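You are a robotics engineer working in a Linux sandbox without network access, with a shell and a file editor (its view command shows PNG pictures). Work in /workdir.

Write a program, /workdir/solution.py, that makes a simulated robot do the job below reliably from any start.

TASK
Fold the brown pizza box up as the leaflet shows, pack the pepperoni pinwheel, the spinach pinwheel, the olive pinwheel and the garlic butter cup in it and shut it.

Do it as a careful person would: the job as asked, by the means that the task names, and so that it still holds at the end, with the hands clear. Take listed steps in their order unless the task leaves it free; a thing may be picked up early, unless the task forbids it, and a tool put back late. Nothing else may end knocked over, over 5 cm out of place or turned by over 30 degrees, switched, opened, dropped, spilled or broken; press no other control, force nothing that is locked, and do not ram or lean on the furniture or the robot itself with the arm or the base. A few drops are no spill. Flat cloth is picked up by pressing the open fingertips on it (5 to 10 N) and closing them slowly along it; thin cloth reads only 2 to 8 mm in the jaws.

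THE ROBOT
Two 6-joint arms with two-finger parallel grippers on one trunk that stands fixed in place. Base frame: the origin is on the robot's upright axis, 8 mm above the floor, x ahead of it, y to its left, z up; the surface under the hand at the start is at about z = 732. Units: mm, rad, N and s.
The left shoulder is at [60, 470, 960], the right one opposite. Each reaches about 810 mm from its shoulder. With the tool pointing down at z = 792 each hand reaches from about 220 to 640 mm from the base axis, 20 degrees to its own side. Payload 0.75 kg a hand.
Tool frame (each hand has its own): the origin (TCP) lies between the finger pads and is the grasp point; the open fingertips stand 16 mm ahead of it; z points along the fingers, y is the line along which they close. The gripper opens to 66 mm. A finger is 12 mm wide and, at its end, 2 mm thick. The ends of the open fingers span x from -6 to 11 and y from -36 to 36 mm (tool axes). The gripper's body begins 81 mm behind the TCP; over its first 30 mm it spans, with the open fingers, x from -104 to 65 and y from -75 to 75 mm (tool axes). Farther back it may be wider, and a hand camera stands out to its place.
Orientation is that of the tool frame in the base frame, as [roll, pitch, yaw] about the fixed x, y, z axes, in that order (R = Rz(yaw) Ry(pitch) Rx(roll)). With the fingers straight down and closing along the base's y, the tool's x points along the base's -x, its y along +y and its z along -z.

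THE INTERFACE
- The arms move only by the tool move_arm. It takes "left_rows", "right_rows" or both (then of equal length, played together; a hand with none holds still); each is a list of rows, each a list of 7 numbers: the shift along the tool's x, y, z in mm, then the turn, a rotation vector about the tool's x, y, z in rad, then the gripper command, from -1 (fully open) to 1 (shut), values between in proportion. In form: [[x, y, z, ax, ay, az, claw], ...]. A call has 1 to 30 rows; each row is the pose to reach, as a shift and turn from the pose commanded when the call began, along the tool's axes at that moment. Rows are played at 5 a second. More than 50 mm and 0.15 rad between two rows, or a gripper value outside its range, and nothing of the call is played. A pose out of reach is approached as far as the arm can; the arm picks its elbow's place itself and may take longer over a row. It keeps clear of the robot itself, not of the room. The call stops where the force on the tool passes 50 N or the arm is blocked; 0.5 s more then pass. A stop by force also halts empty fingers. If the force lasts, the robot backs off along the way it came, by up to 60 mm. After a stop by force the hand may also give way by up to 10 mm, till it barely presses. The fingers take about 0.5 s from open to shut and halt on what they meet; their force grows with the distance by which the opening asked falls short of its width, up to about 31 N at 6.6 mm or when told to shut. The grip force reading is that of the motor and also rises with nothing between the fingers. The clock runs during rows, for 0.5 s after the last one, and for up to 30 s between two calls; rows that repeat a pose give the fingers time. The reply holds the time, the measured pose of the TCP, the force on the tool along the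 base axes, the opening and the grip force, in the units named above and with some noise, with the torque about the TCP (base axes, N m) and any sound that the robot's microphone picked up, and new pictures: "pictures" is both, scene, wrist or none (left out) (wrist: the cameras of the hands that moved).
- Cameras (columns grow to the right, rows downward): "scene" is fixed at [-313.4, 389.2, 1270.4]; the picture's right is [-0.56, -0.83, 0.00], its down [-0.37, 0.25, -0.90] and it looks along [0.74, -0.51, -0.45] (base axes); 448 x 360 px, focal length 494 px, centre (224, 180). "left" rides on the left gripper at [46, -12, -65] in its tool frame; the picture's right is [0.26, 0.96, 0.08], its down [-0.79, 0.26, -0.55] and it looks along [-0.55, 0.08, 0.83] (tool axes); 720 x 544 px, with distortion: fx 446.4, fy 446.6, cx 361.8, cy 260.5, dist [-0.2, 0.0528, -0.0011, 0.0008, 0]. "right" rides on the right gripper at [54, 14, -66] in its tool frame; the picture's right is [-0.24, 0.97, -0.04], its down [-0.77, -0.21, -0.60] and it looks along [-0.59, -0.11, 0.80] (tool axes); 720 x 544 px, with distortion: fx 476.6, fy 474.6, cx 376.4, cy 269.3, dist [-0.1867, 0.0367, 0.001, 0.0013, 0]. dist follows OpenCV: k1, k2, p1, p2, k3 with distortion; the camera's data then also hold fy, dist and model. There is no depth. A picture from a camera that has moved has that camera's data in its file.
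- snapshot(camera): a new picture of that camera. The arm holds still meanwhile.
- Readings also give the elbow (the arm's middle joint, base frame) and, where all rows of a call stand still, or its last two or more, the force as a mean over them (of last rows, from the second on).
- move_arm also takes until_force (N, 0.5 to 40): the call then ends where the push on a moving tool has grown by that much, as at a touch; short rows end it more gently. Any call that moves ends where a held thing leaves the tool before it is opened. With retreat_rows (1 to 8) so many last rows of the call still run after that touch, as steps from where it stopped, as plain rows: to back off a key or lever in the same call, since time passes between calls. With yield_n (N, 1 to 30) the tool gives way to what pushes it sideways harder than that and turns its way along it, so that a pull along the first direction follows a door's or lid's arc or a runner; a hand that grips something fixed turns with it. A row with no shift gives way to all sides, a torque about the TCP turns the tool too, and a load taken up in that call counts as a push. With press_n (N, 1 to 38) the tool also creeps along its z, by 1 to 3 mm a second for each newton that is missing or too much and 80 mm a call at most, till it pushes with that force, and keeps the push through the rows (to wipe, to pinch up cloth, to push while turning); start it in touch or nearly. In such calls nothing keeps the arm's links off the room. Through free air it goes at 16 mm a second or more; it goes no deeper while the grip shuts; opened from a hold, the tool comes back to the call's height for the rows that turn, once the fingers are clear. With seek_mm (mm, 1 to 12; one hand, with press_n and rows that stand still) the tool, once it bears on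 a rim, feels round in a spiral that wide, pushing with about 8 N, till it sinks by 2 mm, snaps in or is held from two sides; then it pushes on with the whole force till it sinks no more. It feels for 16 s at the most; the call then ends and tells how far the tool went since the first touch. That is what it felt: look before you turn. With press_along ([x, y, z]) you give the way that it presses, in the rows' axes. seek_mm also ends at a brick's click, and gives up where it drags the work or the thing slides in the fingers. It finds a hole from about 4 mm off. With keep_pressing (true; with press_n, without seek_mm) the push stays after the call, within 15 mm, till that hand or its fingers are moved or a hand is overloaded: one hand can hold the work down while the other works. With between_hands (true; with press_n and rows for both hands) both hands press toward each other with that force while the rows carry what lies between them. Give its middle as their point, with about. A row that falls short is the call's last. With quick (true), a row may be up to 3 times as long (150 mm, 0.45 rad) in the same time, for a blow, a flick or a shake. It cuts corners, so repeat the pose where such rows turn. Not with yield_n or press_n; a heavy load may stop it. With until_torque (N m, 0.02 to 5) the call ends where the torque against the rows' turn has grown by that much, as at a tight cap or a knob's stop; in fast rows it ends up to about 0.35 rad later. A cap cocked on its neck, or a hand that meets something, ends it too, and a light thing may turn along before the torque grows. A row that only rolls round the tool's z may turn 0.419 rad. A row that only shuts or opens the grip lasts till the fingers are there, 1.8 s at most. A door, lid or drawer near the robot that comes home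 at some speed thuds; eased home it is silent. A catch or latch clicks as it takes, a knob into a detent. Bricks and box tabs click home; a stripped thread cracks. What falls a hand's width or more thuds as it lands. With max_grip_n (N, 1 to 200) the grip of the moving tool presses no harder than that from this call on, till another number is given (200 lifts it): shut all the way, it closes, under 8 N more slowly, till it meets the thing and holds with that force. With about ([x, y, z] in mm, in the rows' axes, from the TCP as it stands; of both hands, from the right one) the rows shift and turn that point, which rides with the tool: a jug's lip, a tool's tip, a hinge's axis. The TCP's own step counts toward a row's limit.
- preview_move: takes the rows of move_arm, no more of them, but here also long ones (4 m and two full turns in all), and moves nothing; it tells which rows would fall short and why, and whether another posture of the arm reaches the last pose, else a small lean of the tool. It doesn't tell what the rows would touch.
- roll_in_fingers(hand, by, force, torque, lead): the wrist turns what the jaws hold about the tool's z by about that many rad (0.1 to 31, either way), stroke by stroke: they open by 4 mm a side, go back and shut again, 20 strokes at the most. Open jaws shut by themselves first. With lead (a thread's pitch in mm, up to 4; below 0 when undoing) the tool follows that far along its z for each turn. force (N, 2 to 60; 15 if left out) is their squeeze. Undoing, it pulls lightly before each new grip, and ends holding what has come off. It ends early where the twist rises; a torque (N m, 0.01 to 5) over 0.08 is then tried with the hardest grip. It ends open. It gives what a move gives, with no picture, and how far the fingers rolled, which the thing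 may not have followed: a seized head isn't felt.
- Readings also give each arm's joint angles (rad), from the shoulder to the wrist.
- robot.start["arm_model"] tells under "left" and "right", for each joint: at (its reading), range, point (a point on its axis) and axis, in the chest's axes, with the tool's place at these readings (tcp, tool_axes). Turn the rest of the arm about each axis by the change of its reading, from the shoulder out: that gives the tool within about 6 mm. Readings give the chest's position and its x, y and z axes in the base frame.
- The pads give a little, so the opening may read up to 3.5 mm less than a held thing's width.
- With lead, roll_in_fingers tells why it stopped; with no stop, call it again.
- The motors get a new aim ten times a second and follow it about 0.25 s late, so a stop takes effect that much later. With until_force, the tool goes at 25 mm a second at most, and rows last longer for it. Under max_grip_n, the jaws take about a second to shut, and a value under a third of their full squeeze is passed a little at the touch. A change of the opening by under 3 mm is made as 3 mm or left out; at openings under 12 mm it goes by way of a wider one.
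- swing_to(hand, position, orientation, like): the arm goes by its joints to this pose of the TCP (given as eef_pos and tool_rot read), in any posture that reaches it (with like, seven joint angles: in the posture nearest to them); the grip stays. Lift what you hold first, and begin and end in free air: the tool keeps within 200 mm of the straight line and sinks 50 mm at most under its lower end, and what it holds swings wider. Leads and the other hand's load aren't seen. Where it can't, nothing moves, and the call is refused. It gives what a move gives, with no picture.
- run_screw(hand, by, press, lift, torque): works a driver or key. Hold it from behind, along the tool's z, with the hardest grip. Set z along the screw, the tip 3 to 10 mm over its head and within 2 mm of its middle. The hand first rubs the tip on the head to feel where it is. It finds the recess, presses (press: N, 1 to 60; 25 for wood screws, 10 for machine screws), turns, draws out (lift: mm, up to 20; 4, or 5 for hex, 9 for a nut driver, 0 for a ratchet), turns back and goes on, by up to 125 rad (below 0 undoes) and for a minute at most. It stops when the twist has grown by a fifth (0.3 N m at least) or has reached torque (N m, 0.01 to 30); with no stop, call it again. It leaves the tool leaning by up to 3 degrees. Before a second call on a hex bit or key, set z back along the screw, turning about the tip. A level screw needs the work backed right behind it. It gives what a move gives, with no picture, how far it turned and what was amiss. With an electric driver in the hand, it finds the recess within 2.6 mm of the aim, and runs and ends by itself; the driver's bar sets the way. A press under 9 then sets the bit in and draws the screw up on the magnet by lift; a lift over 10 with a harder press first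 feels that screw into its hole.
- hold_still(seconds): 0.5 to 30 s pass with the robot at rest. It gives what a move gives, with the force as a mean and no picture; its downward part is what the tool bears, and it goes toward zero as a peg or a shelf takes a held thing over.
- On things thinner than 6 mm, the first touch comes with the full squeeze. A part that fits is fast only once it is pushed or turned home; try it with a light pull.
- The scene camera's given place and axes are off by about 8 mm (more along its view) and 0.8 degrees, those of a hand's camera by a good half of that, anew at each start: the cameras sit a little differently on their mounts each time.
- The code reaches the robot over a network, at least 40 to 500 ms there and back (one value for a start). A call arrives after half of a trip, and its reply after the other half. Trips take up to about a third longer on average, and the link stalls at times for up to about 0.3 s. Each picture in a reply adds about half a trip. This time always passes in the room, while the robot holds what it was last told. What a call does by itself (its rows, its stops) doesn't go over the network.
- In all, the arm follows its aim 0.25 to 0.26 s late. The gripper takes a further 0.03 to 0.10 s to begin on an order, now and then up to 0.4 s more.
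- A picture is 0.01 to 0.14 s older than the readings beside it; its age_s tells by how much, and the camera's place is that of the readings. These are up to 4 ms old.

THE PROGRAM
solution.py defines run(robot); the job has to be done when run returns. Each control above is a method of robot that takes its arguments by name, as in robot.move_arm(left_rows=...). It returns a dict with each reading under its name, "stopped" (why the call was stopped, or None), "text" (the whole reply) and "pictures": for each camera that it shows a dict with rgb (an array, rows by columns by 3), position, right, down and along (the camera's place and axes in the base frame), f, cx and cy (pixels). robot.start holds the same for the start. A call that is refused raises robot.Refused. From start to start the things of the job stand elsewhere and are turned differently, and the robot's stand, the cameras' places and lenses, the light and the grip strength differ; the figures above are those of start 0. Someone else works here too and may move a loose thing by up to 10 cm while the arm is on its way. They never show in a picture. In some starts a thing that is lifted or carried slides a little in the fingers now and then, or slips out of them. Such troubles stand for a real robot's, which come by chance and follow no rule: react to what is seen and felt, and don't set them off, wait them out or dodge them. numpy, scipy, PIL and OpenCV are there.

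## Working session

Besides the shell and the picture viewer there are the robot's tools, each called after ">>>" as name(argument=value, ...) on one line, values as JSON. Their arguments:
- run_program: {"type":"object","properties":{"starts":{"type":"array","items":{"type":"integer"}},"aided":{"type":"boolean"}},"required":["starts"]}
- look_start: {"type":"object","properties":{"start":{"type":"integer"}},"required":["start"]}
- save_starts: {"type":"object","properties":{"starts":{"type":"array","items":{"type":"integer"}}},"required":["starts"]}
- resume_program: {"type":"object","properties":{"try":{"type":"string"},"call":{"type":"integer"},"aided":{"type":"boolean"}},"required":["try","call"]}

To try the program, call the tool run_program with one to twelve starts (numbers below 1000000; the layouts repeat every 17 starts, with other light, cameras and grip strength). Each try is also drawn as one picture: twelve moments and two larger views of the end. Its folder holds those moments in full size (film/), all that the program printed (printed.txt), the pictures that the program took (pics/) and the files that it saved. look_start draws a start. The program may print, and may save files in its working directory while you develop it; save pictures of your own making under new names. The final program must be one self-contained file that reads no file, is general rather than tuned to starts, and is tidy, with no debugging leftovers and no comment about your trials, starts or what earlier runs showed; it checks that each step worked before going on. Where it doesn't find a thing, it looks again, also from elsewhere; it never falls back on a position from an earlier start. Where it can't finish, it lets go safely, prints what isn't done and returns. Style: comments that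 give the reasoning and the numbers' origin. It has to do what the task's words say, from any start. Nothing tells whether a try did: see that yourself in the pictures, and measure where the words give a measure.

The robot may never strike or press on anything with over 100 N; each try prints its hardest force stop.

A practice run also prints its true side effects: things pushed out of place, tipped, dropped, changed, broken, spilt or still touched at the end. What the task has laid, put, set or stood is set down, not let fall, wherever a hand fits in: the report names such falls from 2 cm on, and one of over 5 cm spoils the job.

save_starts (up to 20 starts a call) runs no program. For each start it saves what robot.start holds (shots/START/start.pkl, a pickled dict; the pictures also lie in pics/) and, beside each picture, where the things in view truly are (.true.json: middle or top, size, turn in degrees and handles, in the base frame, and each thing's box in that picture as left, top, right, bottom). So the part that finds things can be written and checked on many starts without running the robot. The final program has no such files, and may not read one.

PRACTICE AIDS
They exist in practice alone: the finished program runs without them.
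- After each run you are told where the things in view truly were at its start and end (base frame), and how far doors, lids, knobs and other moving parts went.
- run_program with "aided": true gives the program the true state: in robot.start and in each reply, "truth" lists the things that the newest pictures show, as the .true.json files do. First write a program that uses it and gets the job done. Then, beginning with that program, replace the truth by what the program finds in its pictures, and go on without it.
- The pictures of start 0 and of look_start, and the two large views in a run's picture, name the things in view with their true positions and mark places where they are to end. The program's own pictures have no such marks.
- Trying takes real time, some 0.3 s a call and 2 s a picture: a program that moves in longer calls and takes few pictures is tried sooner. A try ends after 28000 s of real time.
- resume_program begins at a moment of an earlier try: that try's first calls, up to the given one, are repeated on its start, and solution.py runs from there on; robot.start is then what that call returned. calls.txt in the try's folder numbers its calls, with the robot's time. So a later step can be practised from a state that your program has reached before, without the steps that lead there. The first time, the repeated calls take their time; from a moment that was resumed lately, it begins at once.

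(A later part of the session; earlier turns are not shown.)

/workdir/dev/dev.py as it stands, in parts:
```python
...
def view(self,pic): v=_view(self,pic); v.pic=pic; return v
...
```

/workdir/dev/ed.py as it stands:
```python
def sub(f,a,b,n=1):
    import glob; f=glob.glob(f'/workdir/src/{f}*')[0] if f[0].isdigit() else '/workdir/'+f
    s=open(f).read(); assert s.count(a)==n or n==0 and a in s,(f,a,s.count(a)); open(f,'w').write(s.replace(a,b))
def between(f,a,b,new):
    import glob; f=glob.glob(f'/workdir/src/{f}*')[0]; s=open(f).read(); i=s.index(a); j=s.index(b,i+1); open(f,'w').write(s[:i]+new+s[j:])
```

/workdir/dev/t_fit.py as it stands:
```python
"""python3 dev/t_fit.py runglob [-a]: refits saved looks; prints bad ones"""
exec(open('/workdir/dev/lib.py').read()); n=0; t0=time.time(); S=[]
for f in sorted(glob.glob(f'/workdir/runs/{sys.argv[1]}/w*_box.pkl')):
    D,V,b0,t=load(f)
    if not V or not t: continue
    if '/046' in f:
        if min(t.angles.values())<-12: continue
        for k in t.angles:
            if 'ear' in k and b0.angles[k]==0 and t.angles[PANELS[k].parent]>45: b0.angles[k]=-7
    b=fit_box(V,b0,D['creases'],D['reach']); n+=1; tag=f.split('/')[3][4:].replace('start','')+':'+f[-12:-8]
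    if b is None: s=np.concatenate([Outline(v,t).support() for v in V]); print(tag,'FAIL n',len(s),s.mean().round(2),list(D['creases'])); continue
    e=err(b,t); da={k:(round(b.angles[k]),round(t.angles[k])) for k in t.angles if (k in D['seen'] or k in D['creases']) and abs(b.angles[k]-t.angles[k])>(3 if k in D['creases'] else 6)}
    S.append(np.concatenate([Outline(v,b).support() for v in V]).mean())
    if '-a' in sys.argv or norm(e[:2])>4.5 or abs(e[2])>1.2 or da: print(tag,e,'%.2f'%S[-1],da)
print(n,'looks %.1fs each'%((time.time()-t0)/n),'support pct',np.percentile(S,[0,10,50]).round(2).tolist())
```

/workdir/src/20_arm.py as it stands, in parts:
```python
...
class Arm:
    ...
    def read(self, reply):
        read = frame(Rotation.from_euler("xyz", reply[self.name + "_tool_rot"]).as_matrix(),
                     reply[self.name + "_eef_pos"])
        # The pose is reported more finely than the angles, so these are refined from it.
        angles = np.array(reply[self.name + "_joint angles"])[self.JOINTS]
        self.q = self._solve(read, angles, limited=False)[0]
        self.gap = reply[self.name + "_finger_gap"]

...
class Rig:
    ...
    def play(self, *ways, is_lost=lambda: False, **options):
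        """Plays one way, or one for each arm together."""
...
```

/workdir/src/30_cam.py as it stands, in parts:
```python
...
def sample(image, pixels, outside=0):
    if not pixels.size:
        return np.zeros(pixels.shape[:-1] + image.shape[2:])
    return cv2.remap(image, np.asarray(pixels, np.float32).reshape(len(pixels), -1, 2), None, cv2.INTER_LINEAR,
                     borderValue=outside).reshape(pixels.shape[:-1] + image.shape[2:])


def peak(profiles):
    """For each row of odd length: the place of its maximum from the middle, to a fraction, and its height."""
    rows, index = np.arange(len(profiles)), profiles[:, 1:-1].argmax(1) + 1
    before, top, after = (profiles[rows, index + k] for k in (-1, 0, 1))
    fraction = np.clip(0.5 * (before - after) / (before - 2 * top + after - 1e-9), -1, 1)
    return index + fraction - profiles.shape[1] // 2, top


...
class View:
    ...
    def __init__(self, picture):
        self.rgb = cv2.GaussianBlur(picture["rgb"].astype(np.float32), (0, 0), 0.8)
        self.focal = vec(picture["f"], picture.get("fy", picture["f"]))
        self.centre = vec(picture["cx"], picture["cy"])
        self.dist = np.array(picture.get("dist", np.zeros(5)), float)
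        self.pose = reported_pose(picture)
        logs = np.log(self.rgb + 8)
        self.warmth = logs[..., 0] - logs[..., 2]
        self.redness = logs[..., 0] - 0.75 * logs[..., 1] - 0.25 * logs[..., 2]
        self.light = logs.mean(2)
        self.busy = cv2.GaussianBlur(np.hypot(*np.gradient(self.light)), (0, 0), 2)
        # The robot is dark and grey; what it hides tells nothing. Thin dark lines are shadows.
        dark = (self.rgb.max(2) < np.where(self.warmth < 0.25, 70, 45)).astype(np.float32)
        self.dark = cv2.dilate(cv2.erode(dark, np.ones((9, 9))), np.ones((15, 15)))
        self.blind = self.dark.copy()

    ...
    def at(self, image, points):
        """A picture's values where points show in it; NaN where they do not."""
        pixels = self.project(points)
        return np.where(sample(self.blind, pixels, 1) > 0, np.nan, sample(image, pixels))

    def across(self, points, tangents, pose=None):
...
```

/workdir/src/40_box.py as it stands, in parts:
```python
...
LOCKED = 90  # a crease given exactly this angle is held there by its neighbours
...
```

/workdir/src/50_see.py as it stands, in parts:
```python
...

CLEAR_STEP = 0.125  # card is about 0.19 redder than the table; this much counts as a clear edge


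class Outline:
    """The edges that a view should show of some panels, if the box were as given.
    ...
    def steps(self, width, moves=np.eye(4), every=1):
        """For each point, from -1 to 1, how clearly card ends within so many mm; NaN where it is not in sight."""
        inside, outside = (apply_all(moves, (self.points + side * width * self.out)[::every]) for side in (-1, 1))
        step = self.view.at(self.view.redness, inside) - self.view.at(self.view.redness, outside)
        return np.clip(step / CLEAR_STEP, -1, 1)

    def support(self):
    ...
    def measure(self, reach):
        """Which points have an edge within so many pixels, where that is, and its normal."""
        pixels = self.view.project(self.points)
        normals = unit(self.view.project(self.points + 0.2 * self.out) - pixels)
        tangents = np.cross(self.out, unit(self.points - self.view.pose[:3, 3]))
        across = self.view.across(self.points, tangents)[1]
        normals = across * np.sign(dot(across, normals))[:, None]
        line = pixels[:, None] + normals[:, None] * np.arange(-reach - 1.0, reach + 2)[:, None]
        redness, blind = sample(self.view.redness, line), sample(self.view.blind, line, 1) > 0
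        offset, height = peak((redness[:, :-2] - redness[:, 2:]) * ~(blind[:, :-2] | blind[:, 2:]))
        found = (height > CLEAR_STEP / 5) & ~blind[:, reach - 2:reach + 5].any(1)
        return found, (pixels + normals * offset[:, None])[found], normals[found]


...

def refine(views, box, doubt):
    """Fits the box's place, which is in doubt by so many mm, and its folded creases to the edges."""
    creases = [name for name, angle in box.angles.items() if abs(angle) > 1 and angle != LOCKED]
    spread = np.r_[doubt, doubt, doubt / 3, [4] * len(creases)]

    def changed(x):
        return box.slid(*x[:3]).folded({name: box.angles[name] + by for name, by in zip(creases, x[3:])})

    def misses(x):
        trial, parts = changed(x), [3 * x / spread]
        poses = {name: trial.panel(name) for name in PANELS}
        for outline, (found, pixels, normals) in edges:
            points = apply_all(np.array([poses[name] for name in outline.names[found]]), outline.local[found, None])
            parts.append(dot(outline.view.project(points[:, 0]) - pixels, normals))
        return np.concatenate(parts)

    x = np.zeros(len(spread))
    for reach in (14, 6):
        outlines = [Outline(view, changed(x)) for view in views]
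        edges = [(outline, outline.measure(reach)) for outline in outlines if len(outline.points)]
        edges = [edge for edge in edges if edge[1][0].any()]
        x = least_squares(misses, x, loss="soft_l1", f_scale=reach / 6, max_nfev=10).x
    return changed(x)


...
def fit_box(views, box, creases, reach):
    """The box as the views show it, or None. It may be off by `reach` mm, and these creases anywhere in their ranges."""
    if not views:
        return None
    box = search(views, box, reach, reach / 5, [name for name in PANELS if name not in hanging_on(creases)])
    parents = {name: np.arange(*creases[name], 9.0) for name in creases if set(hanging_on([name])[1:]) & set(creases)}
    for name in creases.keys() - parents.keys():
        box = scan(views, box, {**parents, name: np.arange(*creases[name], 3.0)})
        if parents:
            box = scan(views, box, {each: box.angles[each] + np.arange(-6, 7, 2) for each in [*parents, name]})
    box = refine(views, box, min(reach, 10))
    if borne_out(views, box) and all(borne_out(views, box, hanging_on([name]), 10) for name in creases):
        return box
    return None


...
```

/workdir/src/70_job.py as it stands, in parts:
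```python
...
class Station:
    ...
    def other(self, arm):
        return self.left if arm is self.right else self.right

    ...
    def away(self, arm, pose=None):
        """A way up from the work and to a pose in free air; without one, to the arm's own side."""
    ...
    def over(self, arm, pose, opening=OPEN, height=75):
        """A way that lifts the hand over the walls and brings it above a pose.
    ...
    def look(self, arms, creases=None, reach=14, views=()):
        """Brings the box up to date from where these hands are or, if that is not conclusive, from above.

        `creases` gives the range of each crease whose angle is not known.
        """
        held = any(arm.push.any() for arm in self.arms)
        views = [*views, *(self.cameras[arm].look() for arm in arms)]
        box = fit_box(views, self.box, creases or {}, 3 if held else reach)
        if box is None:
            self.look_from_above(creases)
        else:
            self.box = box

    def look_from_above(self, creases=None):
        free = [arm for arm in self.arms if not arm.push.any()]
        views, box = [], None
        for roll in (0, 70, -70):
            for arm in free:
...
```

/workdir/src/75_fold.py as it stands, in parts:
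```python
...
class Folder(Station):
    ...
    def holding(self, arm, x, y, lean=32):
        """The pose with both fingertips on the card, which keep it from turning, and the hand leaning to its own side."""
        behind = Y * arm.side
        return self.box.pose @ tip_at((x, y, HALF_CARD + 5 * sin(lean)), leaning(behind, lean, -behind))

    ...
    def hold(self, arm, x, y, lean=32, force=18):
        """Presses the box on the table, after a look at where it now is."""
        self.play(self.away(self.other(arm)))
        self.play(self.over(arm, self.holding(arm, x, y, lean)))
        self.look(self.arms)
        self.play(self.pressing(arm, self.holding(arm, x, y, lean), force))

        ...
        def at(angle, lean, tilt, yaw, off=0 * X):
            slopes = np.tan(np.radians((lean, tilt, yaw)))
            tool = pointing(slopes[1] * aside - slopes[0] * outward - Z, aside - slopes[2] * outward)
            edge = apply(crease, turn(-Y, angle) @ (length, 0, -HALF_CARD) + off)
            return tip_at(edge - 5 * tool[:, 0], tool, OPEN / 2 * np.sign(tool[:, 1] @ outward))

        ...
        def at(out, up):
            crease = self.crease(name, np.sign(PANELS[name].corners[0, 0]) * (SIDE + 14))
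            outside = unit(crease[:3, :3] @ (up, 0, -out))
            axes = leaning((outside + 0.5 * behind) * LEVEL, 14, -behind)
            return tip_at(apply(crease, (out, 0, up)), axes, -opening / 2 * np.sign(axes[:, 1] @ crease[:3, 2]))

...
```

```bash
cd /workdir && python3 - <<'EOF'
exec(open('/workdir/dev/ed.py').read())
sub('30','''        self.redness = logs[..., 0] - 0.75 * logs[..., 1] - 0.25 * logs[..., 2]
''','''        redness = logs[..., 0] - 0.75 * logs[..., 1] - 0.25 * logs[..., 2]
        self.tints = np.dstack([redness / 0.125, self.warmth / 0.27])
''')
sub('30','''        return np.where(sample(self.blind, pixels, 1) > 0, np.nan, sample(image, pixels))
''','''        values = sample(image, pixels)
        values[sample(self.blind, pixels, 1) > 0] = np.nan
        return values
''')
sub('50','''CLEAR_STEP = 0.125  # card is about 0.19 redder than the table; this much counts as a clear edge


''','')
sub('50','''        step = self.view.at(self.view.redness, inside) - self.view.at(self.view.redness, outside)
        return np.clip(step / CLEAR_STEP, -1, 1)
''','''        step = self.view.at(self.view.tints, inside) - self.view.at(self.view.tints, outside)
        return np.clip(step.max(-1), -1, 1)
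''')
sub('50','''        redness, blind = sample(self.view.redness, line), sample(self.view.blind, line, 1) > 0
        offset, height = peak((redness[:, :-2] - redness[:, 2:]) * ~(blind[:, :-2] | blind[:, 2:]))
        found = (height > CLEAR_STEP / 5)''','''        tints, blind = sample(self.view.tints, line), sample(self.view.blind, line, 1) > 0
        offset, height = peak((tints[:, :-2] - tints[:, 2:]).max(-1) * ~(blind[:, :-2] | blind[:, 2:]))
        found = (height > 0.2)''')
sub('50','''def refine(views, box, doubt):''','''def refine(views, box, doubt, unknown):''')
sub('50','''if abs(angle) > 1 and angle != LOCKED]''','''if name in unknown or 1 < abs(angle) != LOCKED]''')
sub('50','''refine(views, box, min(reach, 10))''','''refine(views, box, min(reach, 10), creases)''')
sub('70','''            self.look_from_above(creases)
        else:
            self.box = box

    def look_from_above(self, creases=None):
        free = [arm for arm in self.arms if not arm.push.any()]
        views, box = [], None
''','''            self.look_from_above(creases, views if held else [])
        else:
            self.box = box

    def look_from_above(self, creases=None, views=()):
        free = [arm for arm in self.arms if not arm.push.any()]
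        views, box = list(views), None
''')
sub('75','''        self.play(self.away(self.other(arm)))
        self.play(self.over(arm, self.holding(arm, x, y, lean)))
        self.look(self.arms)
''','''        view = self.cameras[self.other(arm)].look()
        self.play(self.away(self.other(arm)))
        self.play(self.over(arm, self.holding(arm, x, y, lean)))
        self.look([arm], views=[view])
''')
EOF
grep -n "refine(" src/*.py dev/*.py | grep -v "^dev/a"; (timeout 560 python3 dev/t_fit.py '058_start13[12]' > /tmp/f1.txt &) ; timeout 560 python3 dev/t_fit.py '058_start12[06]' > /tmp/f2.txt; sleep 5; cat /tmp/f1.txt /tmp/f2.txt
```

```text
src/50_see.py:81:def refine(views, box, doubt, unknown):
src/50_see.py:122:    box = refine(views, box, min(reach, 10), creases)
dev/t_track.py:12:    b,sd=refine([v],b); s=Outline(v,b).support()
dev/t_z.py:7:    D,v,t=load(f'/workdir/runs/{d}/v{n:04d}_box.pkl'); b,sd=refine([v],t)
120:0184 FAIL n 25 1.0 []
120:0219 [ 0.2 -0.8 -0.3] 0.90 {'far side': (88, 84), 'far back ear': (-7, 0)}
120:0225 [ 0.7 -0.4  0. ] 0.99 {'far back ear': (-7, 0)}
120:0230 [ 1.3 -0.  -0. ] 0.99 {'far front ear': (-7, 0), 'far back ear': (-7, 0)}
120:0234 FAIL n 16 0.89 []
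120:0269 FAIL n 118 0.84 ['near side']
120:0271 [ 2.2  0.2 -0.1] 0.93 {'near side': (80, 85)}
120:0287 FAIL n 16 0.92 []
120:0307 FAIL n 38 1.0 ['far front ear']
120:0309 [ 2.2 -0.1 -0. ] 0.85 {'far side': (90, 78), 'far back ear': (-7, 0)}
120:0323 [ 0.3 -0.9  0.1] 0.90 {'far side': (90, 78), 'far back ear': (-7, 0)}
120:0330 [ 7.9  1.3 -1.1] 0.81 {'far side': (90, 78), 'far front ear': (55, 79), 'near side': (71, 79), 'near front ear': (91, 81)}
120:0345 [1.5 0.9 0. ] 0.94 {'far side': (90, 77), 'far front ear': (53, 79), 'near front ear': (91, 81)}
120:0358 [ 2.9 -1.  -0.7] 0.91 {'far side': (90, 77), 'far front ear': (53, 79), 'near front ear': (91, 81), 'near back ear': (96, 92)}
120:0364 [ 1.9 -1.7 -0.3] 0.81 {'far side': (90, 77), 'far front ear': (53, 79), 'near front ear': (91, 81)}
120:0367 [-0.9  0.4 -0.1] 0.82 {'far side': (90, 77), 'far front ear': (55, 79), 'near front ear': (91, 81)}
120:0375 [ 6.8  2.9 -0.8] 0.68 {'far side': (90, 77), 'far front ear': (55, 79), 'near front ear': (91, 81)}
120:0431 [ 0.9 -1.6 -0.1] 0.97 {'near back ear': (101, 92)}
120:0436 [ 1.3 -1.4 -0.1] 0.97 {'near back ear': (101, 92)}
120:0439 [ 3.3 -1.4 -0.3] 1.00 {'near back ear': (101, 92)}
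120:0445 [ 3.2 -1.6 -0.2] 1.00 {'near back ear': (101, 92)}
120:0455 [ 0.5 -0.6 -0.5] 0.88 {'near back ear': (101, 92)}
120:0466 [ 1.2 -1.1 -0.3] 0.90 {'near back ear': (101, 92)}
120:0470 [ 3.5 -1.3  0.1] 1.00 {'near back ear': (101, 92)}
120:0477 [ 1.  -1.5  0.3] 0.99 {'far wing': (14, 17), 'near back ear': (101, 92)}
120:0497 [ 3.8 -2.2  0. ] 1.00 {'near back ear': (101, 92)}
120:0503 [ 1.3 -2.  -1. ] 0.75 {'near back ear': (101, 92)}
120:0508 [ 0.7 -1.7 -0. ] 0.99 {'near back ear': (101, 92)}
120:0513 [ 2.  -0.7 -0.3] 0.95 {'near back ear': (101, 92)}
120:0517 [ 0.9 -2.2 -0.2] 0.99 {'near back ear': (101, 92)}
120:0524 [ 1.4 -2.9 -0.2] 0.92 {'near back ear': (101, 92)}
120:0544 [ 2.9 -2.6 -0.4] 0.94 {'near back ear': (101, 92)}
120:0550 [ 0.7 -1.9 -0. ] 0.96 {'near back ear': (101, 92)}
120:0555 [ 1.1 -1.7 -0.2] 0.98 {'near back ear': (102, 92)}
120:0560 [ 2.8 -0.7 -0.3] 0.92 {'near back ear': (102, 92)}
120:0563 [ 2.5 -1.5 -0.1] 1.00 {'near back ear': (102, 92)}
120:0570 [ 1.  -1.2  0.2] 0.99 {'near back ear': (102, 92)}
120:0589 [ 1.3 -1.3 -0.1] 1.00 {'near back ear': (102, 92)}
120:0595 [ 0.7 -1.5 -0.1] 0.97 {'near back ear': (102, 92)}
120:0600 [ 0.8 -1.7 -0.1] 0.93 {'near back ear': (101, 92)}
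120:0605 [ 1.3 -2.2  0.1] 0.98 {'near back ear': (101, 92)}
120:0608 [ 3.1 -0.9 -0.1] 1.00 {'near back ear': (101, 92)}
120:0618 [ 0.2 -0.2 -0.2] 0.94 {'near back ear': (101, 92)}
120:0682 [ 1.  -1.7  0. ] 0.92 {'near back ear': (101, 92)}
126:0209 FAIL n 29 0.99 []
126:0260 FAIL n 15 0.19 []
126:0280 FAIL n 63 0.89 ['far front ear']
126:0282 [1.3 0.1 0.3] 0.86 {'far side': (90, 79), 'far front ear': (84, 80)}
126:0296 [ 0.7 -0.1  0.2] 0.84 {'far side': (90, 79), 'near front ear': (86, 82)}
126:0303 [ 5.8  0.3 -1.1] 0.84 {'far side': (90, 79), 'far front ear': (56, 80), 'near front ear': (93, 82)}
126:0317 [-0.2  0.5  0.2] 0.94 {'far side': (90, 78), 'far front ear': (56, 80), 'near front ear': (93, 82)}
126:0330 [ 1.3  0.7 -0.6] 0.98 {'far side': (90, 78), 'far front ear': (56, 80), 'near front ear': (93, 82)}
126:0336 FAIL n 41 0.67 []
126:0340 [-0.6 -0.3 -0.2] 0.82 {'far front ear': (67, 80), 'near front ear': (93, 82)}
126:0345 [-1.3  0.2  0.2] 0.91 {'far side': (90, 78), 'far front ear': (67, 80), 'near front ear': (93, 82)}
126:0353 [ 7.7 -0.1  0.2] 0.70 {'far side': (90, 78), 'near front ear': (93, 82)}
126:0453 [ 1.8 -0.6 -0.1] 0.98 {'far wing': (12, 16)}
126:0473 [ 1.  -0.9 -0. ] 0.95 {'far wing': (86, 90)}
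126:0535 [ 0.4 -0.8 -0.2] 0.93 {'near back ear': (100, 93)}
126:0545 [ 1.6 -0.8 -0.3] 0.94 {'near back ear': (100, 93)}
126:0548 [-1.7 -0.3  0.1] 1.00 {'near back ear': (100, 93)}
126:0555 [-4.3 -0.9  1.2] 0.99 {'near back ear': (100, 93)}
126:0574 [ 0.1 -0.4  0.1] 1.00 {'near back ear': (100, 93)}
126:0580 [ 1.  -0.6 -0.3] 0.94 {'near back ear': (99, 93)}
126:0585 [ 0.8 -0.6 -0.2] 0.91 {'near back ear': (100, 93)}
126:0589 [ 0.8 -0.7 -0.3] 0.92 {'near back ear': (100, 93)}
126:0716 [ 0.2 -1.  -0.3] 0.99 {'lid': (88, 93)}
132 looks 0.4s each support pct [0.62, 0.8, 0.94]
```

```bash
cd /workdir && ./lg 058_start131 'STEP back' 'DONE back' 230 | sed -n '14,42p'; echo; ./lg 058_start122 'P roll_over:12[4-9]' 'DONE roll' 230 | tail -12
```

```text
[467 1156s] P move_box:1060 l[1 1 104] d[1.4 0.8 -0.3] F[-1 0 -4] g66/0.0 r[-1 -259 102] d[-1.2 0.8 -0.9] F[-1 -1 -5] g66/0.2 | 369 144 732 yaw 0
[469] L move_box:1061 n125 0.91 e[0.7 -1.4 0.1] nBE:105/92
[471 1165s] P hold:1015 r[-21 -472 182] d[0.1 0.4 1] F[5 5 -1] g66/0.0
[472 1167s] P hold:1016 l[-0 1 74] d[-0.3 0.6 0.9] F[1 0 3] g66/0.1
[474] L hold:1017 n284 0.87 e[0.6 -3.1 0.1] nBE:108/92
[475 1171s] P hold:1018 l[-0 1 2] d[-0.3 1.3 -2.3] F[-6 5 26] g66/0.0
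[476 1176s] P prise_up:1081 r[0 -339 73] d[0.3 -0.1 -0.2] F[1 -1 3] g66/0.0
[477] L prise_up:1082 n51 1.00 e[0.4 -2.7 0] nBE:108/92
[478 1180s] P walk_under:1103 r[12 -349 2] d[-0.4 -1.7 -1.6] F[2 0 14] g66/0.0
[479 1184s] P walk_under:1106 r[11 -340 6] d[-1.9 0.4 -1.9] F[-1 -11 -5] g66/0.6 l[-0 1 2] d[-0.1 1.3 -2.3] F[-3 10 24] g66/0.1
[480 1190s] P walk_under:1107 r[2 -339 11] d[-0 -0.1 -0.2] F[4 -9 -3] g66/0.7 | 370 144 732 yaw 1 lid=1
[481 1193s] P walk_under:1114 r[2 -339 26] d[0.3 -0.1 3.3] F[1 -7 -3] g66/1.1 l[0 1 2] d[0.2 1.5 -2.3] F[-3 8 22] g66/0.0 | 370 145 732 yaw 1 back=2 lid=3
 # 482 ['stopped in row 17 (left hand): the force on the tool passed its limit at 50 N (the readings are from after the stop); the commanded pose is now the measured one']
[482 1197s] P raise_back:1300 r[7 -326 75] d[7.3 -299.8 -145.3] F[4 2 -1] g66/0.0 | 370 146 732 yaw 1 back=8 lid=8 flap=3
TROUBLE 482 stopped in row 17 (left hand): the force on the tool passed its limit at 50 N (the readings are from after the stop); the commanded pose is now the measured one [('attempt', 1630), ('crease_back', 1335), ('raise_back',
[485 1200s] P let_go:924 l[1 1 2] d[0.5 -0.4 0.4] F[-1 1 2] g66/0.0 r[6 -328 73] d[-0.2 -0.2 -0.4] F[-4 -3 1] g66/0.1 | 370 146 732 yaw 0 back=7
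[486 1203s] P let_go:929 l[0 43 71] d[-0 0.1 0.3] F[4 -2 -4] g66/0.1 | 369 149 736 yaw 1 tilt 3 back=4 lid=5 flap=2
[487 1205s] P let_go:929 r[5 -374 138] d[-0.4 1.5 0] F[6 2 -4] g66/0.5 | 369 92 750 yaw 0 tilt 11
[488 1210s] P let_go:930 l[-24 188 181] d[-0.2 -1 0.5] F[1 -1 -3] g66/0.0 r[-21 -472 181] d[-0.6 -0.2 -0.3] F[-1 -1 -5] g66/0.0 | 366 78 732 yaw -1
[492] L attempt:1634 n493 0.94 e[1.4 -1.1 -0.1] back:0/-0 lid:0/0 nBE:108/92
[495 1241s] P move_box:1055 r[-1 -260 99] d[-0.7 0.1 0.6] F[1 0 2] g66/0.0
[496 1245s] P move_box:1055 l[2 -0 99] d[1.6 -0.2 0.5] F[-4 4 2] g66/0.1
[498] L move_box:1056 n122 0.91 e[0.3 -2.4 0] nBE:106/92
[499 1249s] P slide:1034 l[0 -0 2] d[0.3 -0.5 -2.3] F[-2 3 14] g66/0.0 r[0 -261 1] d[0.1 -0.6 -2.1] F[-1 -2 11] g66/0.0
[500 1252s] P slide:1035 l[-1 70 2] d[-0.4 2.5 -2.3] F[3 -4 2] g66/0.0 r[7 -196 1] d[1 -3.3 -1.9] F[-3 -10 13] g66/0.0 | 369 140 732 yaw 1
[501 1255s] P move_box:1060 l[1 1 104] d[0.8 0.7 -0.4] F[0 -1 -5] g66/0.0 r[-1 -260 104] d[-1.4 0.4 1.2] F[-1 -1 -3] g66/0.2 | 368 141 732 yaw 0
[503] L move_box:1061 n129 0.92 e[0.5 -1.8 0.1] nBE:105/92
[505 1264s] P hold:1015 r[-19 -469 182] d[0.7 0 1] F[4 2 -1] g66/0.0
[506 1266s] P hold:1016 l[-0 -1 72] d[-0.3 -1 -1.3] F[-4 3 2] g66/0.1

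[370 874s] P roll_over:1254 l[30 92 7] d[0.1 -1.7 0.9] F[8 -10 -3] g8/25.9 | 402 -7 745 yaw -2 tilt 2 top=70 inner=110 back=2 fFE=90 nFE=90 nBE=91
[372 884s] P lock_tabs:1262 r[-70 -38 83] d[-0 -0.1 -0.6] F[1 2 2] g0/26.0
[373 888s] P lock_tabs:1264 r[-72 92 54] d[-1.9 -0.2 0.1] F[-3 -8 17] g0/25.2 | 403 -8 747 yaw -2 tilt 3 back=1
[374 894s] P lock_tabs:1271 r[-72 92 53] d[-1.8 -0.1 -0.8] F[-3 -10 23] g0/26.2 l[31 94 7] d[0.9 -1.7 0.9] F[6 -6 -6] g9/11.6 | top=77 inner=104 fS=89 nS=89
 # 375 ['heard: click, click']
[375 897s] P lock_tabs:1272 l[31 94 7] d[1 -1.5 0.9] F[4 -4 -4] g14/0.0 | 403 -8 741 yaw -2 top=81 inner=98 fBE=90
[376 898s] P lock_tabs:1276 l[32 91 18] d[1.6 -1.7 0.4] F[8 -9 -2] g36/0.1 r[-69 91 52] d[1.3 -0.9 -2.1] F[-2 -9 22] g0/25.4 | top=82
[378 907s] P lock_tabs:1278 r[-62 -37 86] d[2.3 0.5 1.7] F[3 8 -2] g0/25.9 | top=84 inner=95
[379 908s] P lock_tabs:1280 l[31 93 14] d[0.8 -0.5 0.3] F[8 -7 -3] g66/0.1
[380 911s] P lock_tabs:1283 l[32 95 103] d[1.7 1.4 -0.1] F[-1 1 -4] g66/0.0
[381 915s] P lock_tabs:1284 l[-56 333 170] d[3.4 -0.8 -0.6] F[6 -4 0] g66/0.0
[383 916s] DONE roll
```

```bash
cd /workdir && cat src/20_arm.py; sed -n '478,486p' runs/058_start131/calls.txt | cut -c1-250
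```

```text
# --------------------------------------------------------------------------- arms

OPEN = 66.0
WRIST_TO_TOOL = 200
TIP = vec(3, 0, 16.2)  # middle of the shut fingertips in the tool frame


def tip_at(point, axes, side=0.0):
    """The tool pose that puts a fingertip, `side` mm along the tool's y, on a point."""
    return frame(axes, np.asarray(point, float) - axes @ (TIP + side * Y))


class Arm:
    """Kinematics of one arm, with the errors of its joints.

    Joint angles are always as the motors read them. `read_pose` is the pose that the robot
    would report for them, `pose` the true one, which differs by the joints' zero offsets.
    """

    JOINTS = [0, 1, 3, 4, 5, 6]  # the third of the seven readings is a dummy
    # A joint stops short of its command by sag * load + direction * (drag + load_drag * |load|),
    # in rad, with the load of gravity in N m. Fitted to free moves; the rest is about 1 mm.
    SAG = vec(0, 3.2, 1.6, 12, 2.5, 0) / 1000
    DRAG = vec(2.8, 9, 5.3, 1.9, 4, 2) / 1000
    LOAD_DRAG = vec(0, 1.4, 0.5, 2.2, 0, 0) / 1000
    STIFFNESS = vec(150, 195, 300, 50, 120, 30)  # N m / rad, from pressing on the table

    def __init__(self, name, start):
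        model, chest = start["arm_model"][name], np.array(start["chest position"])
        self.name, self.side = name, 1 if name == "left" else -1
        self.zero = np.array(model["at"])[self.JOINTS]
        self.limits = np.array(model["range"])[self.JOINTS] + [0.08, -0.08]
        self.limits[2, 0] = 0.3  # the elbow is straight at 0.2 rad
        self.points = np.array(model["point"])[self.JOINTS] + chest
        self.axes = unit(np.array(model["axis"])[self.JOINTS])
        self.tool = frame(rot(rotvec(np.array(model["tool_axes"]).T)), model["tcp"] + chest)
        self.offsets = np.zeros(6)
        self.read(start)
        self.command = self.read_pose(self.q)  # the pose that the robot was last told
        self.aim = self.q.copy()  # where the joints are meant to be
        self.heading = np.zeros(6)  # which way each joint went last, -1 to 1
        self.push = np.zeros(3)  # the force that the tool is meant to exert
        self.opening = OPEN

    def read(self, reply):
        read = frame(Rotation.from_euler("xyz", reply[self.name + "_tool_rot"]).as_matrix(),
                     reply[self.name + "_eef_pos"])
        # The pose is reported more finely than the angles, so these are refined from it.
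        angles = np.array(reply[self.name + "_joint angles"])[self.JOINTS]
        self.q = self._solve(read, angles, limited=False)[0]
        self.gap = reply[self.name + "_finger_gap"]

    def _chain(self, q):
        """The tool's pose, and each joint's point and axis."""
        axes, origin, points, directions = np.eye(3), np.zeros(3), [], []
        for point, axis, angle in zip(self.points, self.axes, q - self.zero):
            points.append(axes @ point + origin)
            directions.append(axes @ axis)
            axes = axes @ rot(axis * angle)
            origin = points[-1] - axes @ point
        return frame(axes, origin) @ self.tool, np.array(points), np.array(directions)

    def read_pose(self, q):
        return self._chain(q)[0]

    def pose(self, q=None):
        return self.read_pose((self.q if q is None else q) + self.offsets)

    @property
    def lag(self):
        """From where the fingertips are to where they are meant to be."""
        return apply(self.pose(self.aim), TIP) - apply(self.pose(), TIP)

    def _solve(self, target, q, limited=True):
        lever = WRIST_TO_TOOL  # weighs turns against shifts
        for _ in range(40):
            pose, points, axes = self._chain(q)
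            error = np.r_[target[:3, 3] - pose[:3, 3], lever * rotvec(target[:3, :3] @ pose[:3, :3].T)]
            if np.linalg.norm(error) < 0.05:
                break
            jacobian = np.vstack([np.cross(axes, pose[:3, 3] - points).T, lever * axes.T])
            step = np.linalg.solve(jacobian.T @ jacobian + 30 * np.eye(6), jacobian.T @ error)
            q = q + step / max(1, np.abs(step).max() / 0.4)
            if limited:
                q = np.clip(q, *self.limits.T)
        return q, np.linalg.norm(error)

    def solve(self, target, near=None):
        """Joint angles for a true pose, and by how many mm they miss it."""
        if near is not None:
            q, miss = self._solve(target, near + self.offsets)
            return q - self.offsets, miss
        for roll in (0, 2, -2):
            q, miss = self.solve(target, vec(0.7, 0.4, 1.2, 0, 1.2, roll))
            if miss < 0.1:
                break
        return q, miss

    def reaches(self, pose):
        return self.solve(pose)[1] < 0.1

    def lead(self, q, heading, push):
        """How far the command has to lie beyond q to get there and exert this force."""
        pose, points, axes = self._chain(q)
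        # Upper arm, forearm and hand: the last joint that bears each, its kg and its middle.
        links = ((1, 0.8, 0.4 * points[1] + 0.6 * points[2]), (2, 0.75, 0.4 * points[2] + 0.6 * points[4]),
                 (5, 0.95, apply(pose, (15, 0, -125))))
        load = sum(9.81e-3 * mass * np.cross(axes, middle - points)[:, 2] * (np.arange(6) <= last)
                   for last, mass, middle in links)
        torque = np.cross(axes, apply(pose, TIP) - points) @ push / 1000
        return self.SAG * load + heading * (self.DRAG + self.LOAD_DRAG * np.abs(load)) + torque / self.STIFFNESS


class Way:
    """A way for one arm from where it is meant to be, as steps of joint angles, opening and force."""

    def __init__(self, arm):
        self.arm = arm
        self.steps = [np.r_[arm.aim, arm.opening, arm.push]]

    def _add(self, angles, opening, push):
        before = self.steps[-1][6:]
        after = np.r_[before[0] if opening is None else opening, before[1:] if push is None else push]
        self.steps += list(np.hstack([angles, np.linspace(before, after, len(angles) + 1)[1:]]))
        return self

    def _reach(self, pose, near):
        q, miss = self.arm.solve(pose, near)
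        if miss > 3:
            raise Failed(f"the {self.arm.name} hand cannot reach {pose[:3, 3].round()}")
        return q

    def line(self, pose, speed=100, opening=None, push=None):
        """Straight to a true pose at so many mm/s; a turn counts by what it moves at 120 mm."""
        q = self.steps[-1][:6]
        begin = self.arm.pose(q)
        move, spin = pose[:3, 3] - begin[:3, 3], rotvec(begin[:3, :3].T @ pose[:3, :3])
        count = int(max(np.linalg.norm(move), 120 * np.linalg.norm(spin)) * ROWS_PER_S / speed) + 1
        angles = []
        for part in np.arange(1, count + 1) / count:
            q = self._reach(frame(begin[:3, :3] @ rot(spin * part), begin[:3, 3] + move * part), q)
            angles.append(q)
        return self._add(angles, opening, push)

    def through(self, poses, push=None):
        """One row for each true pose, so that two hands can keep in step."""
        angles = [self.steps[-1][:6]]
        for pose in poses:
            angles.append(self._reach(pose, angles[-1]))
        return self._add(angles[1:], None, push)

    def swing(self, pose, opening=None):
        """By the joints to a true pose; for free air, where the wrist may have to unwind."""
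        begin, end = self.steps[-1][:6], self._reach(pose, None)
        count = int(np.abs(end - begin).max() / 0.1) + 1
        return self._add(np.linspace(begin, end, count + 1)[1:], opening, np.zeros(3))

    def stay(self, rows=2, opening=None, push=None):
        return self._add([self.steps[-1][:6]] * rows, opening, push)

    def by(self, move, speed=100, opening=None, push=None):
        return self.line(shift(move) @ self.end, speed, opening, push)

    @property
    def end(self):
        return self.arm.pose(self.steps[-1][:6])


ROWS_PER_S, ROWS_PER_CALL = 5, 30


class Rig:
    """Plays ways on the robot and keeps the arms' readings."""

    def __init__(self, robot):
        self.robot = robot
        self.arms = {name: Arm(name, robot.start) for name in HANDS}
        self.reply = robot.start
        self.heard = ""

    def _call(self, control, **arguments):
        """Makes one call. Where the robot stopped since it thinks a held thing gone, this gives that row."""
        try:
            self.reply = control(**arguments)
        except self.robot.Refused as refusal:
            raise Failed(f"a move was refused: {refusal}") from None
        self.heard += self.reply["text"]
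        for arm in self.arms.values():
            arm.read(self.reply)
        stop = self.reply["stopped"] or ""
        if "left the tool" in stop:
            return int((re.findall(r"row (\d+)", stop) or [1])[0])
        if stop or "out of reach" in self.reply["text"]:
            raise Failed(stop or "a pose was out of reach")
        return None

    def _set_commands(self):
        """Rows count from a command that is never reported and that any stop changes, for both arms.

        A short absolute move makes it known again.
        """
        for _ in range(3):
            if not any([self._call(self.robot.swing_to, hand=arm.name, position=arm.command[:3, 3].tolist(),
                                   orientation=Rotation.from_matrix(arm.command[:3, :3]).as_euler("xyz").tolist(),
                                   like=np.insert(arm.q, 2, 0).tolist()) for arm in self.arms.values()]):
                return
        raise Failed("the arms keep stopping")

    def anchor(self):
        """Begins afresh from where the arms are, without any push."""
        for arm in self.arms.values():
            arm.command = shift(3 * Z) @ arm.read_pose(arm.q)
        self._set_commands()
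        for arm in self.arms.values():
            arm.aim, arm.push = arm.q.copy(), np.zeros(3)

    @staticmethod
    def _commands(way, length):
        """The commands, as joint angles and opening, that make the arm follow a way."""
        arm, steps = way.arm, way.steps + way.steps[-1:] * (length - len(way.steps))
        commands = [np.r_[arm._solve(arm.command, arm.aim, limited=False)[0], arm.opening]]
        for before, step in zip(steps, steps[1:]):
            arm.heading = np.clip(arm.heading + (step - before)[:6] / 0.002, -1, 1)
            commands.append(np.r_[step[:6] + arm.lead(step[:6], arm.heading, step[7:]), step[6]])
        arm.aim, arm.opening, arm.push = steps[-1][:6], steps[-1][6], steps[-1][7:]
        return np.array(commands)

    def play(self, *ways, is_lost=lambda: False, **options):
        """Plays one way, or one for each arm together."""
        length = max(len(way.steps) for way in ways)
        commands = {way.arm: self._commands(way, length) for way in ways}
        rows = {arm: [] for arm in commands}
        for index in range(1, length):
            jumps = [inverse(arm.read_pose(c[index - 1, :6])) @ arm.read_pose(c[index, :6])
                     for arm, c in commands.items()]
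            # A row may be 50 mm and 0.15 rad long.
            parts = 1 + int(max(max(np.linalg.norm(jump[:3, 3]) / 45, np.linalg.norm(rotvec(jump[:3, :3])) / 0.14)
                                for jump in jumps))
            for arm, c in commands.items():
                rows[arm] += [(arm.read_pose(row[:6]), np.clip(row[6], 0, OPEN))
                              for row in np.linspace(c[index - 1], c[index], parts + 1)[1:]]
        while rows[ways[0].arm]:
            call = {}
            for arm in rows:
                back = inverse(arm.command)
                call[arm.name + "_rows"] = [
                    np.r_[(back @ pose)[:3, 3], rotvec((back @ pose)[:3, :3]), 1 - 2 * opening / OPEN].tolist()
                    for pose, opening in rows[arm][:ROWS_PER_CALL]]
            stopped_at = self._call(self.robot.move_arm, **call, **options)
            for arm in rows:
                played, rows[arm] = rows[arm][:stopped_at or ROWS_PER_CALL], rows[arm][stopped_at or ROWS_PER_CALL:]
                arm.command = played[-1][0]
            if stopped_at and is_lost():
                self.anchor()
                return
            if stopped_at:
                self._set_commands()

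    def wait(self, seconds):
        if self._call(self.robot.hold_still, seconds=seconds):
            self._set_commands()


478 1180.0 s move_arm
479 1184.1 s move_arm
480 1190.5 s move_arm
481 1193.4 s move_arm
482 1197.4 s move_arm
483 1198.2 s swing_to
484 1199.1 s swing_to
485 1200.3 s move_arm
486 1202.8 s move_arm
```

```bash
cd /workdir && cat /tmp/f1.txt | sed "s/, 'near back ear': ([0-9]*, 9[0-9])//; s/'near back ear': ([0-9]*, 9[0-9])//" | grep -v '{}$' | grep -v "{'far back ear': (-[0-9], 0)}" | cut -c1-150 | head -60; grep -h "stopped" runs/05[3-8]*/printed.txt | grep "^ #" | cut -c1-120 | sed 's/# [0-9]*//; s/row [0-9]*//' | sort | uniq -c
```

```text
131:0190 [ 1.8 -0.3 -0.1] 0.91 {'far side': (89, 84), 'far back ear': (-7, 0)}
131:0201 [ 1.9 -0.  -0.2] 0.97 {'far side': (90, 84), 'far back ear': (-7, 0)}
131:0205 FAIL n 8 0.91 []
131:0214 [-0.1 -1.9  0.3] 1.00 {'far side': (90, 84)}
131:0221 [-0.4 -2.8  0.3] 0.84 {'far side': (90, 84)}
131:0223 [ 3.  -0.2  0.2] 0.93 {'far side': (90, 84), 'near side': (10, 17)}
131:0226 [-0.4 -2.4  0.2] 0.73 {'far side': (90, 84), 'near side': (0, 17)}
131:0229 [4.6 0.  0.1] 0.90 {'far side': (90, 84), 'near side': (0, 17)}
131:0236 [-0.5 -2.1 -0. ] 0.74 {'far side': (90, 84), 'near side': (0, 18)}
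131:0239 [ 4.7 -0.2  0. ] 0.87 {'far side': (90, 84), 'near side': (0, 18)}
131:0246 [-0.3 -2.4  0. ] 0.74 {'far side': (90, 84), 'near side': (0, 18)}
131:0249 [ 4.8  0.  -0. ] 0.89 {'far side': (90, 84), 'near side': (0, 18)}
131:0256 [-0.7 -2.1  0.1] 0.74 {'far side': (90, 84), 'near side': (0, 19)}
131:0259 [ 5.3 -0.3  0.1] 0.88 {'far side': (90, 84), 'near side': (0, 19)}
131:0266 [ 0.6 -1.9  0.3] 0.69 {'far side': (90, 84), 'near side': (0, 23)}
131:0268 [ 6.6 -0.3 -0. ] 0.84 {'far side': (90, 84), 'near side': (0, 23)}
131:0284 [ 3.3 -1.1 -0.3] 0.93 {'near side': (20, 26)}
131:0290 FAIL n 1 1.0 []
131:0294 [ 3.1 -0.9 -0.4] 0.93 {'near side': (20, 26)}
131:0316 [ 0.9 -1.   0.2] 0.89 {'far side': (90, 84)}
131:0322 [ 2.8 -0.4 -0.4] 0.96 {'far side': (90, 84)}
131:0327 [ 2.9 -0.5 -0.4] 0.96 {'far side': (90, 84)}
131:0331 FAIL n 18 0.86 []
131:0350 [ 0.5 -0.7 -0.1] 0.87 {'far side': (90, 78), 'far front ear': (84, 80)}
131:0362 [-0.6 -0.9  0.1] 0.91 {'far side': (90, 78)}
131:0369 [ 6.3 -1.1 -1. ] 0.85 {'far side': (90, 78), 'far front ear': (66, 80), 'near front ear': (92, 81)}
131:0383 [ 1.1 -0.9 -0.1] 0.93 {'far side': (90, 77), 'far front ear': (66, 80)}
131:0395 [ 1.7 -0.2 -0. ] 0.98 {'far side': (90, 77), 'far front ear': (66, 80)}
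131:0401 [1.8 0.5 0. ] 0.80 {'far side': (90, 77), 'far front ear': (66, 80)}
131:0404 [-0.3  0.5  0.1] 0.92 {'far side': (90, 77), 'far front ear': (66, 80)}
131:0412 [ 7.5  1.9 -0.8] 0.65 {'far side': (90, 77), 'far front ear': (70, 80)}
131:0809 [ 1.6 -1.2 -0.1] 0.99 {'lid': (89, 92)}
132:0154 FAIL n 65 0.57 []
132:0189 [ 2.7 -1.5  0.2] 0.72 {'far side': (86, 83), 'far back ear': (-7, -1)}
132:0195 [ 2.4 -1.3  0.2] 0.90 {'far back ear': (-7, -1)}
132:0200 [ 1.5 -0.7  0.3] 0.98 {'far back ear': (-7, -1)}
132:0204 [ 2.3 -1.8 -0.3] 1.00 {'far back ear': (-7, -1)}
132:0207 [ 0.9 -1.5  0.2] 0.98 {'far back ear': (-7, -1)}
132:0214 [ 1.  -0.8  0.3] 0.88 {'far back ear': (-7, -1)}
132:0233 [ 0.1 -0.5  0.1] 0.92 {'far back ear': (-7, -1)}
132:0239 [ 2.6 -0.6  0.2] 0.99 {'far back ear': (-7, -1)}
132:0244 [ 2.2 -0.7  0.3] 0.98 {'far back ear': (-7, -1)}
132:0248 FAIL n 22 0.77 []
132:0267 FAIL n 65 0.94 ['far front ear']
132:0269 [ 1.3 -0.8  0.2] 0.96 {'far front ear': (84, 81)}
132:0404 [ 0.9 -1.7 -0.4] 0.88 {'flap': (0, 15)}
132:0415 [ 7.2 -8.3 -1. ] 0.82 {'flap': (0, 15)}
132:0420 [ 0.4 -3.1  0.5] 0.82 {'flap': (0, 15)}
132:0425 [ 2.7 -2.2 -0.1] 0.95 {'flap': (0, 15)}
132:0429 [ 7.2  1.1 -0.2] 0.74 {'flap': (0, 15)}
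132:0436 [ 8.8  0.  -0.9] 0.70 {'flap': (0, 15)}
132:0455 [11.9 -5.2 -1.8] 0.88 {'flap': (0, 15)}
132:0461 [ 1.1 -3.3  0. ] 0.76 {'flap': (0, 15)}
132:0466 [-0.3 -3.1  0.5] 0.85 {'flap': (0, 15)}
132:0471 [ 3.  -1.7 -0.1] 0.92 {'flap': (0, 15)}
132:0475 [ 0.4 -0.  -0. ] 0.76 {'flap': (0, 15)}
132:0482 [ 0.  -1.1  0.1] 0.76 {'flap': (0, 15), 'near wing': (12, 15)}
132:0484 [-0.3 -7.8  0.1] 0.76 {'flap': (0, 15), 'near wing': (0, 15)}
132:0491 [ 1.4 -1.7 -0.1] 0.73 {'flap': (0, 15), 'near wing': (20, 24)}
132:0510 [ 0.5 -5.7  0.2] 0.76 {'flap': (0, 15)}
```

```bash
cd /workdir && ./lg 058_start132 'STEP back' 'DONE back' 200 | grep -v "move_box\|slide" | cut -c1-200 | tail -22; grep -h "stopped in" runs/05[3-8]*/printed.txt | grep "#" | cut -c1-110 | sed 's/# [0-9]*//; s/row [0-9]*//' | sort | uniq -c; grep -h "DONE back" runs/05[378]*/printed.txt | cut -c1-200 | grep -o "DONE back.*" | sed 's/fS.*//'
```

```text
STEP back call 376
[388 893s] P hold:1015 r[-28 -457 168] d[-0.9 1.6 -0.7] F[5 3 -2] g64/0.1
[389 895s] P hold:1016 l[0 -1 73] d[0.5 -0.7 -0] F[2 -1 3] g66/0.0
[391] L hold:1017 n238 0.93 e[0.9 -1.4 0.3] nBE:97/91
[392 899s] P hold:1018 l[1 -0 3] d[0.7 -0.4 -1] F[-5 4 22] g66/0.1
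[393 904s] P prise_up:1081 r[-1 -338 74] d[-0.7 0.6 0.4] F[2 1 2] g64/0.1
[394] L prise_up:1082 n59 1.00 e[5.1 -0.7 -0.2] nBE:97/91
[395 908s] P walk_under:1103 r[13 -347 4] d[0.1 0.4 0.2] F[2 3 20] g63/0.1
[396 912s] P walk_under:1106 r[13 -341 8] d[0.6 -0.3 0.5] F[0 -12 -5] g66/0.1 l[-2 -2 3] d[2 -1.6 -1.3] F[-5 11 23] g66/0.1 | 371 126 741 yaw 1 lid=1
[397 918s] P walk_under:1107 r[4 -339 12] d[2.2 -0.6 0.2] F[8 -9 -3] g66/0.0 | 372 127 741 yaw 1
[398 921s] P walk_under:1114 r[4 -339 26] d[1.7 -0.6 2.4] F[2 -10 -4] g66/0.0 l[-2 -1 3] d[2.5 -0.8 -1.2] F[-3 7 26] g66/0.1 | 372 128 741 yaw 1 back=1 lid=3
[400 933s] P raise_back:1300 r[2 -27 223] d[1.6 -1.4 2.8] F[-7 -9 -1] g66/0.0 | 374 130 741 yaw 1 back=90 lid=14 flap=15
[402 938s] P raise_back:1305 r[-3 -313 196] d[-2.5 1 -0.9] F[4 4 -1] g66/0.0 | 373 130 741 yaw 1 back=33 lid=2
[404] L raise_back:1307 n267 0.85 e[0.9 -1.7 -0.4] back:34/33 flap:0/15 nBE:97/91
[407 957s] P lay_lid:1324 r[-0 -356 3] d[-0.2 -0.7 -0.9] F[-4 -4 8] g66/0.0 | 373 129 741 yaw 1
[409 975s] P lay_lid:1326 r[-1 -354 85] d[-1 0.5 0.2] F[0 0 -4] g66/0.0
[411 976s] DONE back
      2     ['stopped in  (left hand): the force on the tool passed its limit at 50 N (the readings are fro
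      1     ['stopped in  (left hand): the force on the tool passed its limit at 54 N (the readings are from
      1     ['stopped in  (left hand): the force on the tool passed its limit at 55 N (the readings are from
      1     ['stopped in  (left hand): the force on the tool passed its limit at 56 N (the readings are from
      1     ['stopped in  (left hand): the force on the tool passed its limit at 60 N (the readings are fro
      1     ['stopped in  (left hand): the force on the tool passed its limit at 61 N (the readings are fro
      1     ['stopped in  (left hand): the force on the tool passed its limit at 62 N (the readings are fro
      2     ['stopped in  (left hand): the held thing left the tool; the commanded pose is now the measured
      4     ['stopped in  (left hand): the held thing left the tool; the commanded pose is now the measured 
      1     ['stopped in  (left hand): the held thing left the tool; the commanded pose is now the measured o
      2     ['stopped in  (right hand): the force on the tool passed its limit at 50 N (the readings are fr
      2     ['stopped in  (right hand): the force on the tool passed its limit at 54 N (the readings are fr
DONE back | 369 140 746 yaw -0  front=89 top=89 inner=90 back=1 lid=-1 flap=1 
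DONE back | 372 142 751 yaw 0  front=89 top=90 inner=89 back=2 lid=-3 flap=1 
DONE back | 370 140 733 yaw 0  front=89 top=87 inner=92 back=2 lid=-3 flap=1 
DONE back | 380 135 741 yaw -0  front=90 top=84 inner=95 back=2 lid=-3 flap=1 
DONE back | 372 138 743 yaw 1  front=89 top=88 inner=91 back=1 lid=-1 flap=1 
DONE back | 369 141 732 yaw 0  front=89 top=88 inner=92 lid=1 flap=1 
DONE back | 373 129 741 yaw 1  front=89 top=88 inner=91 flap=15 
```

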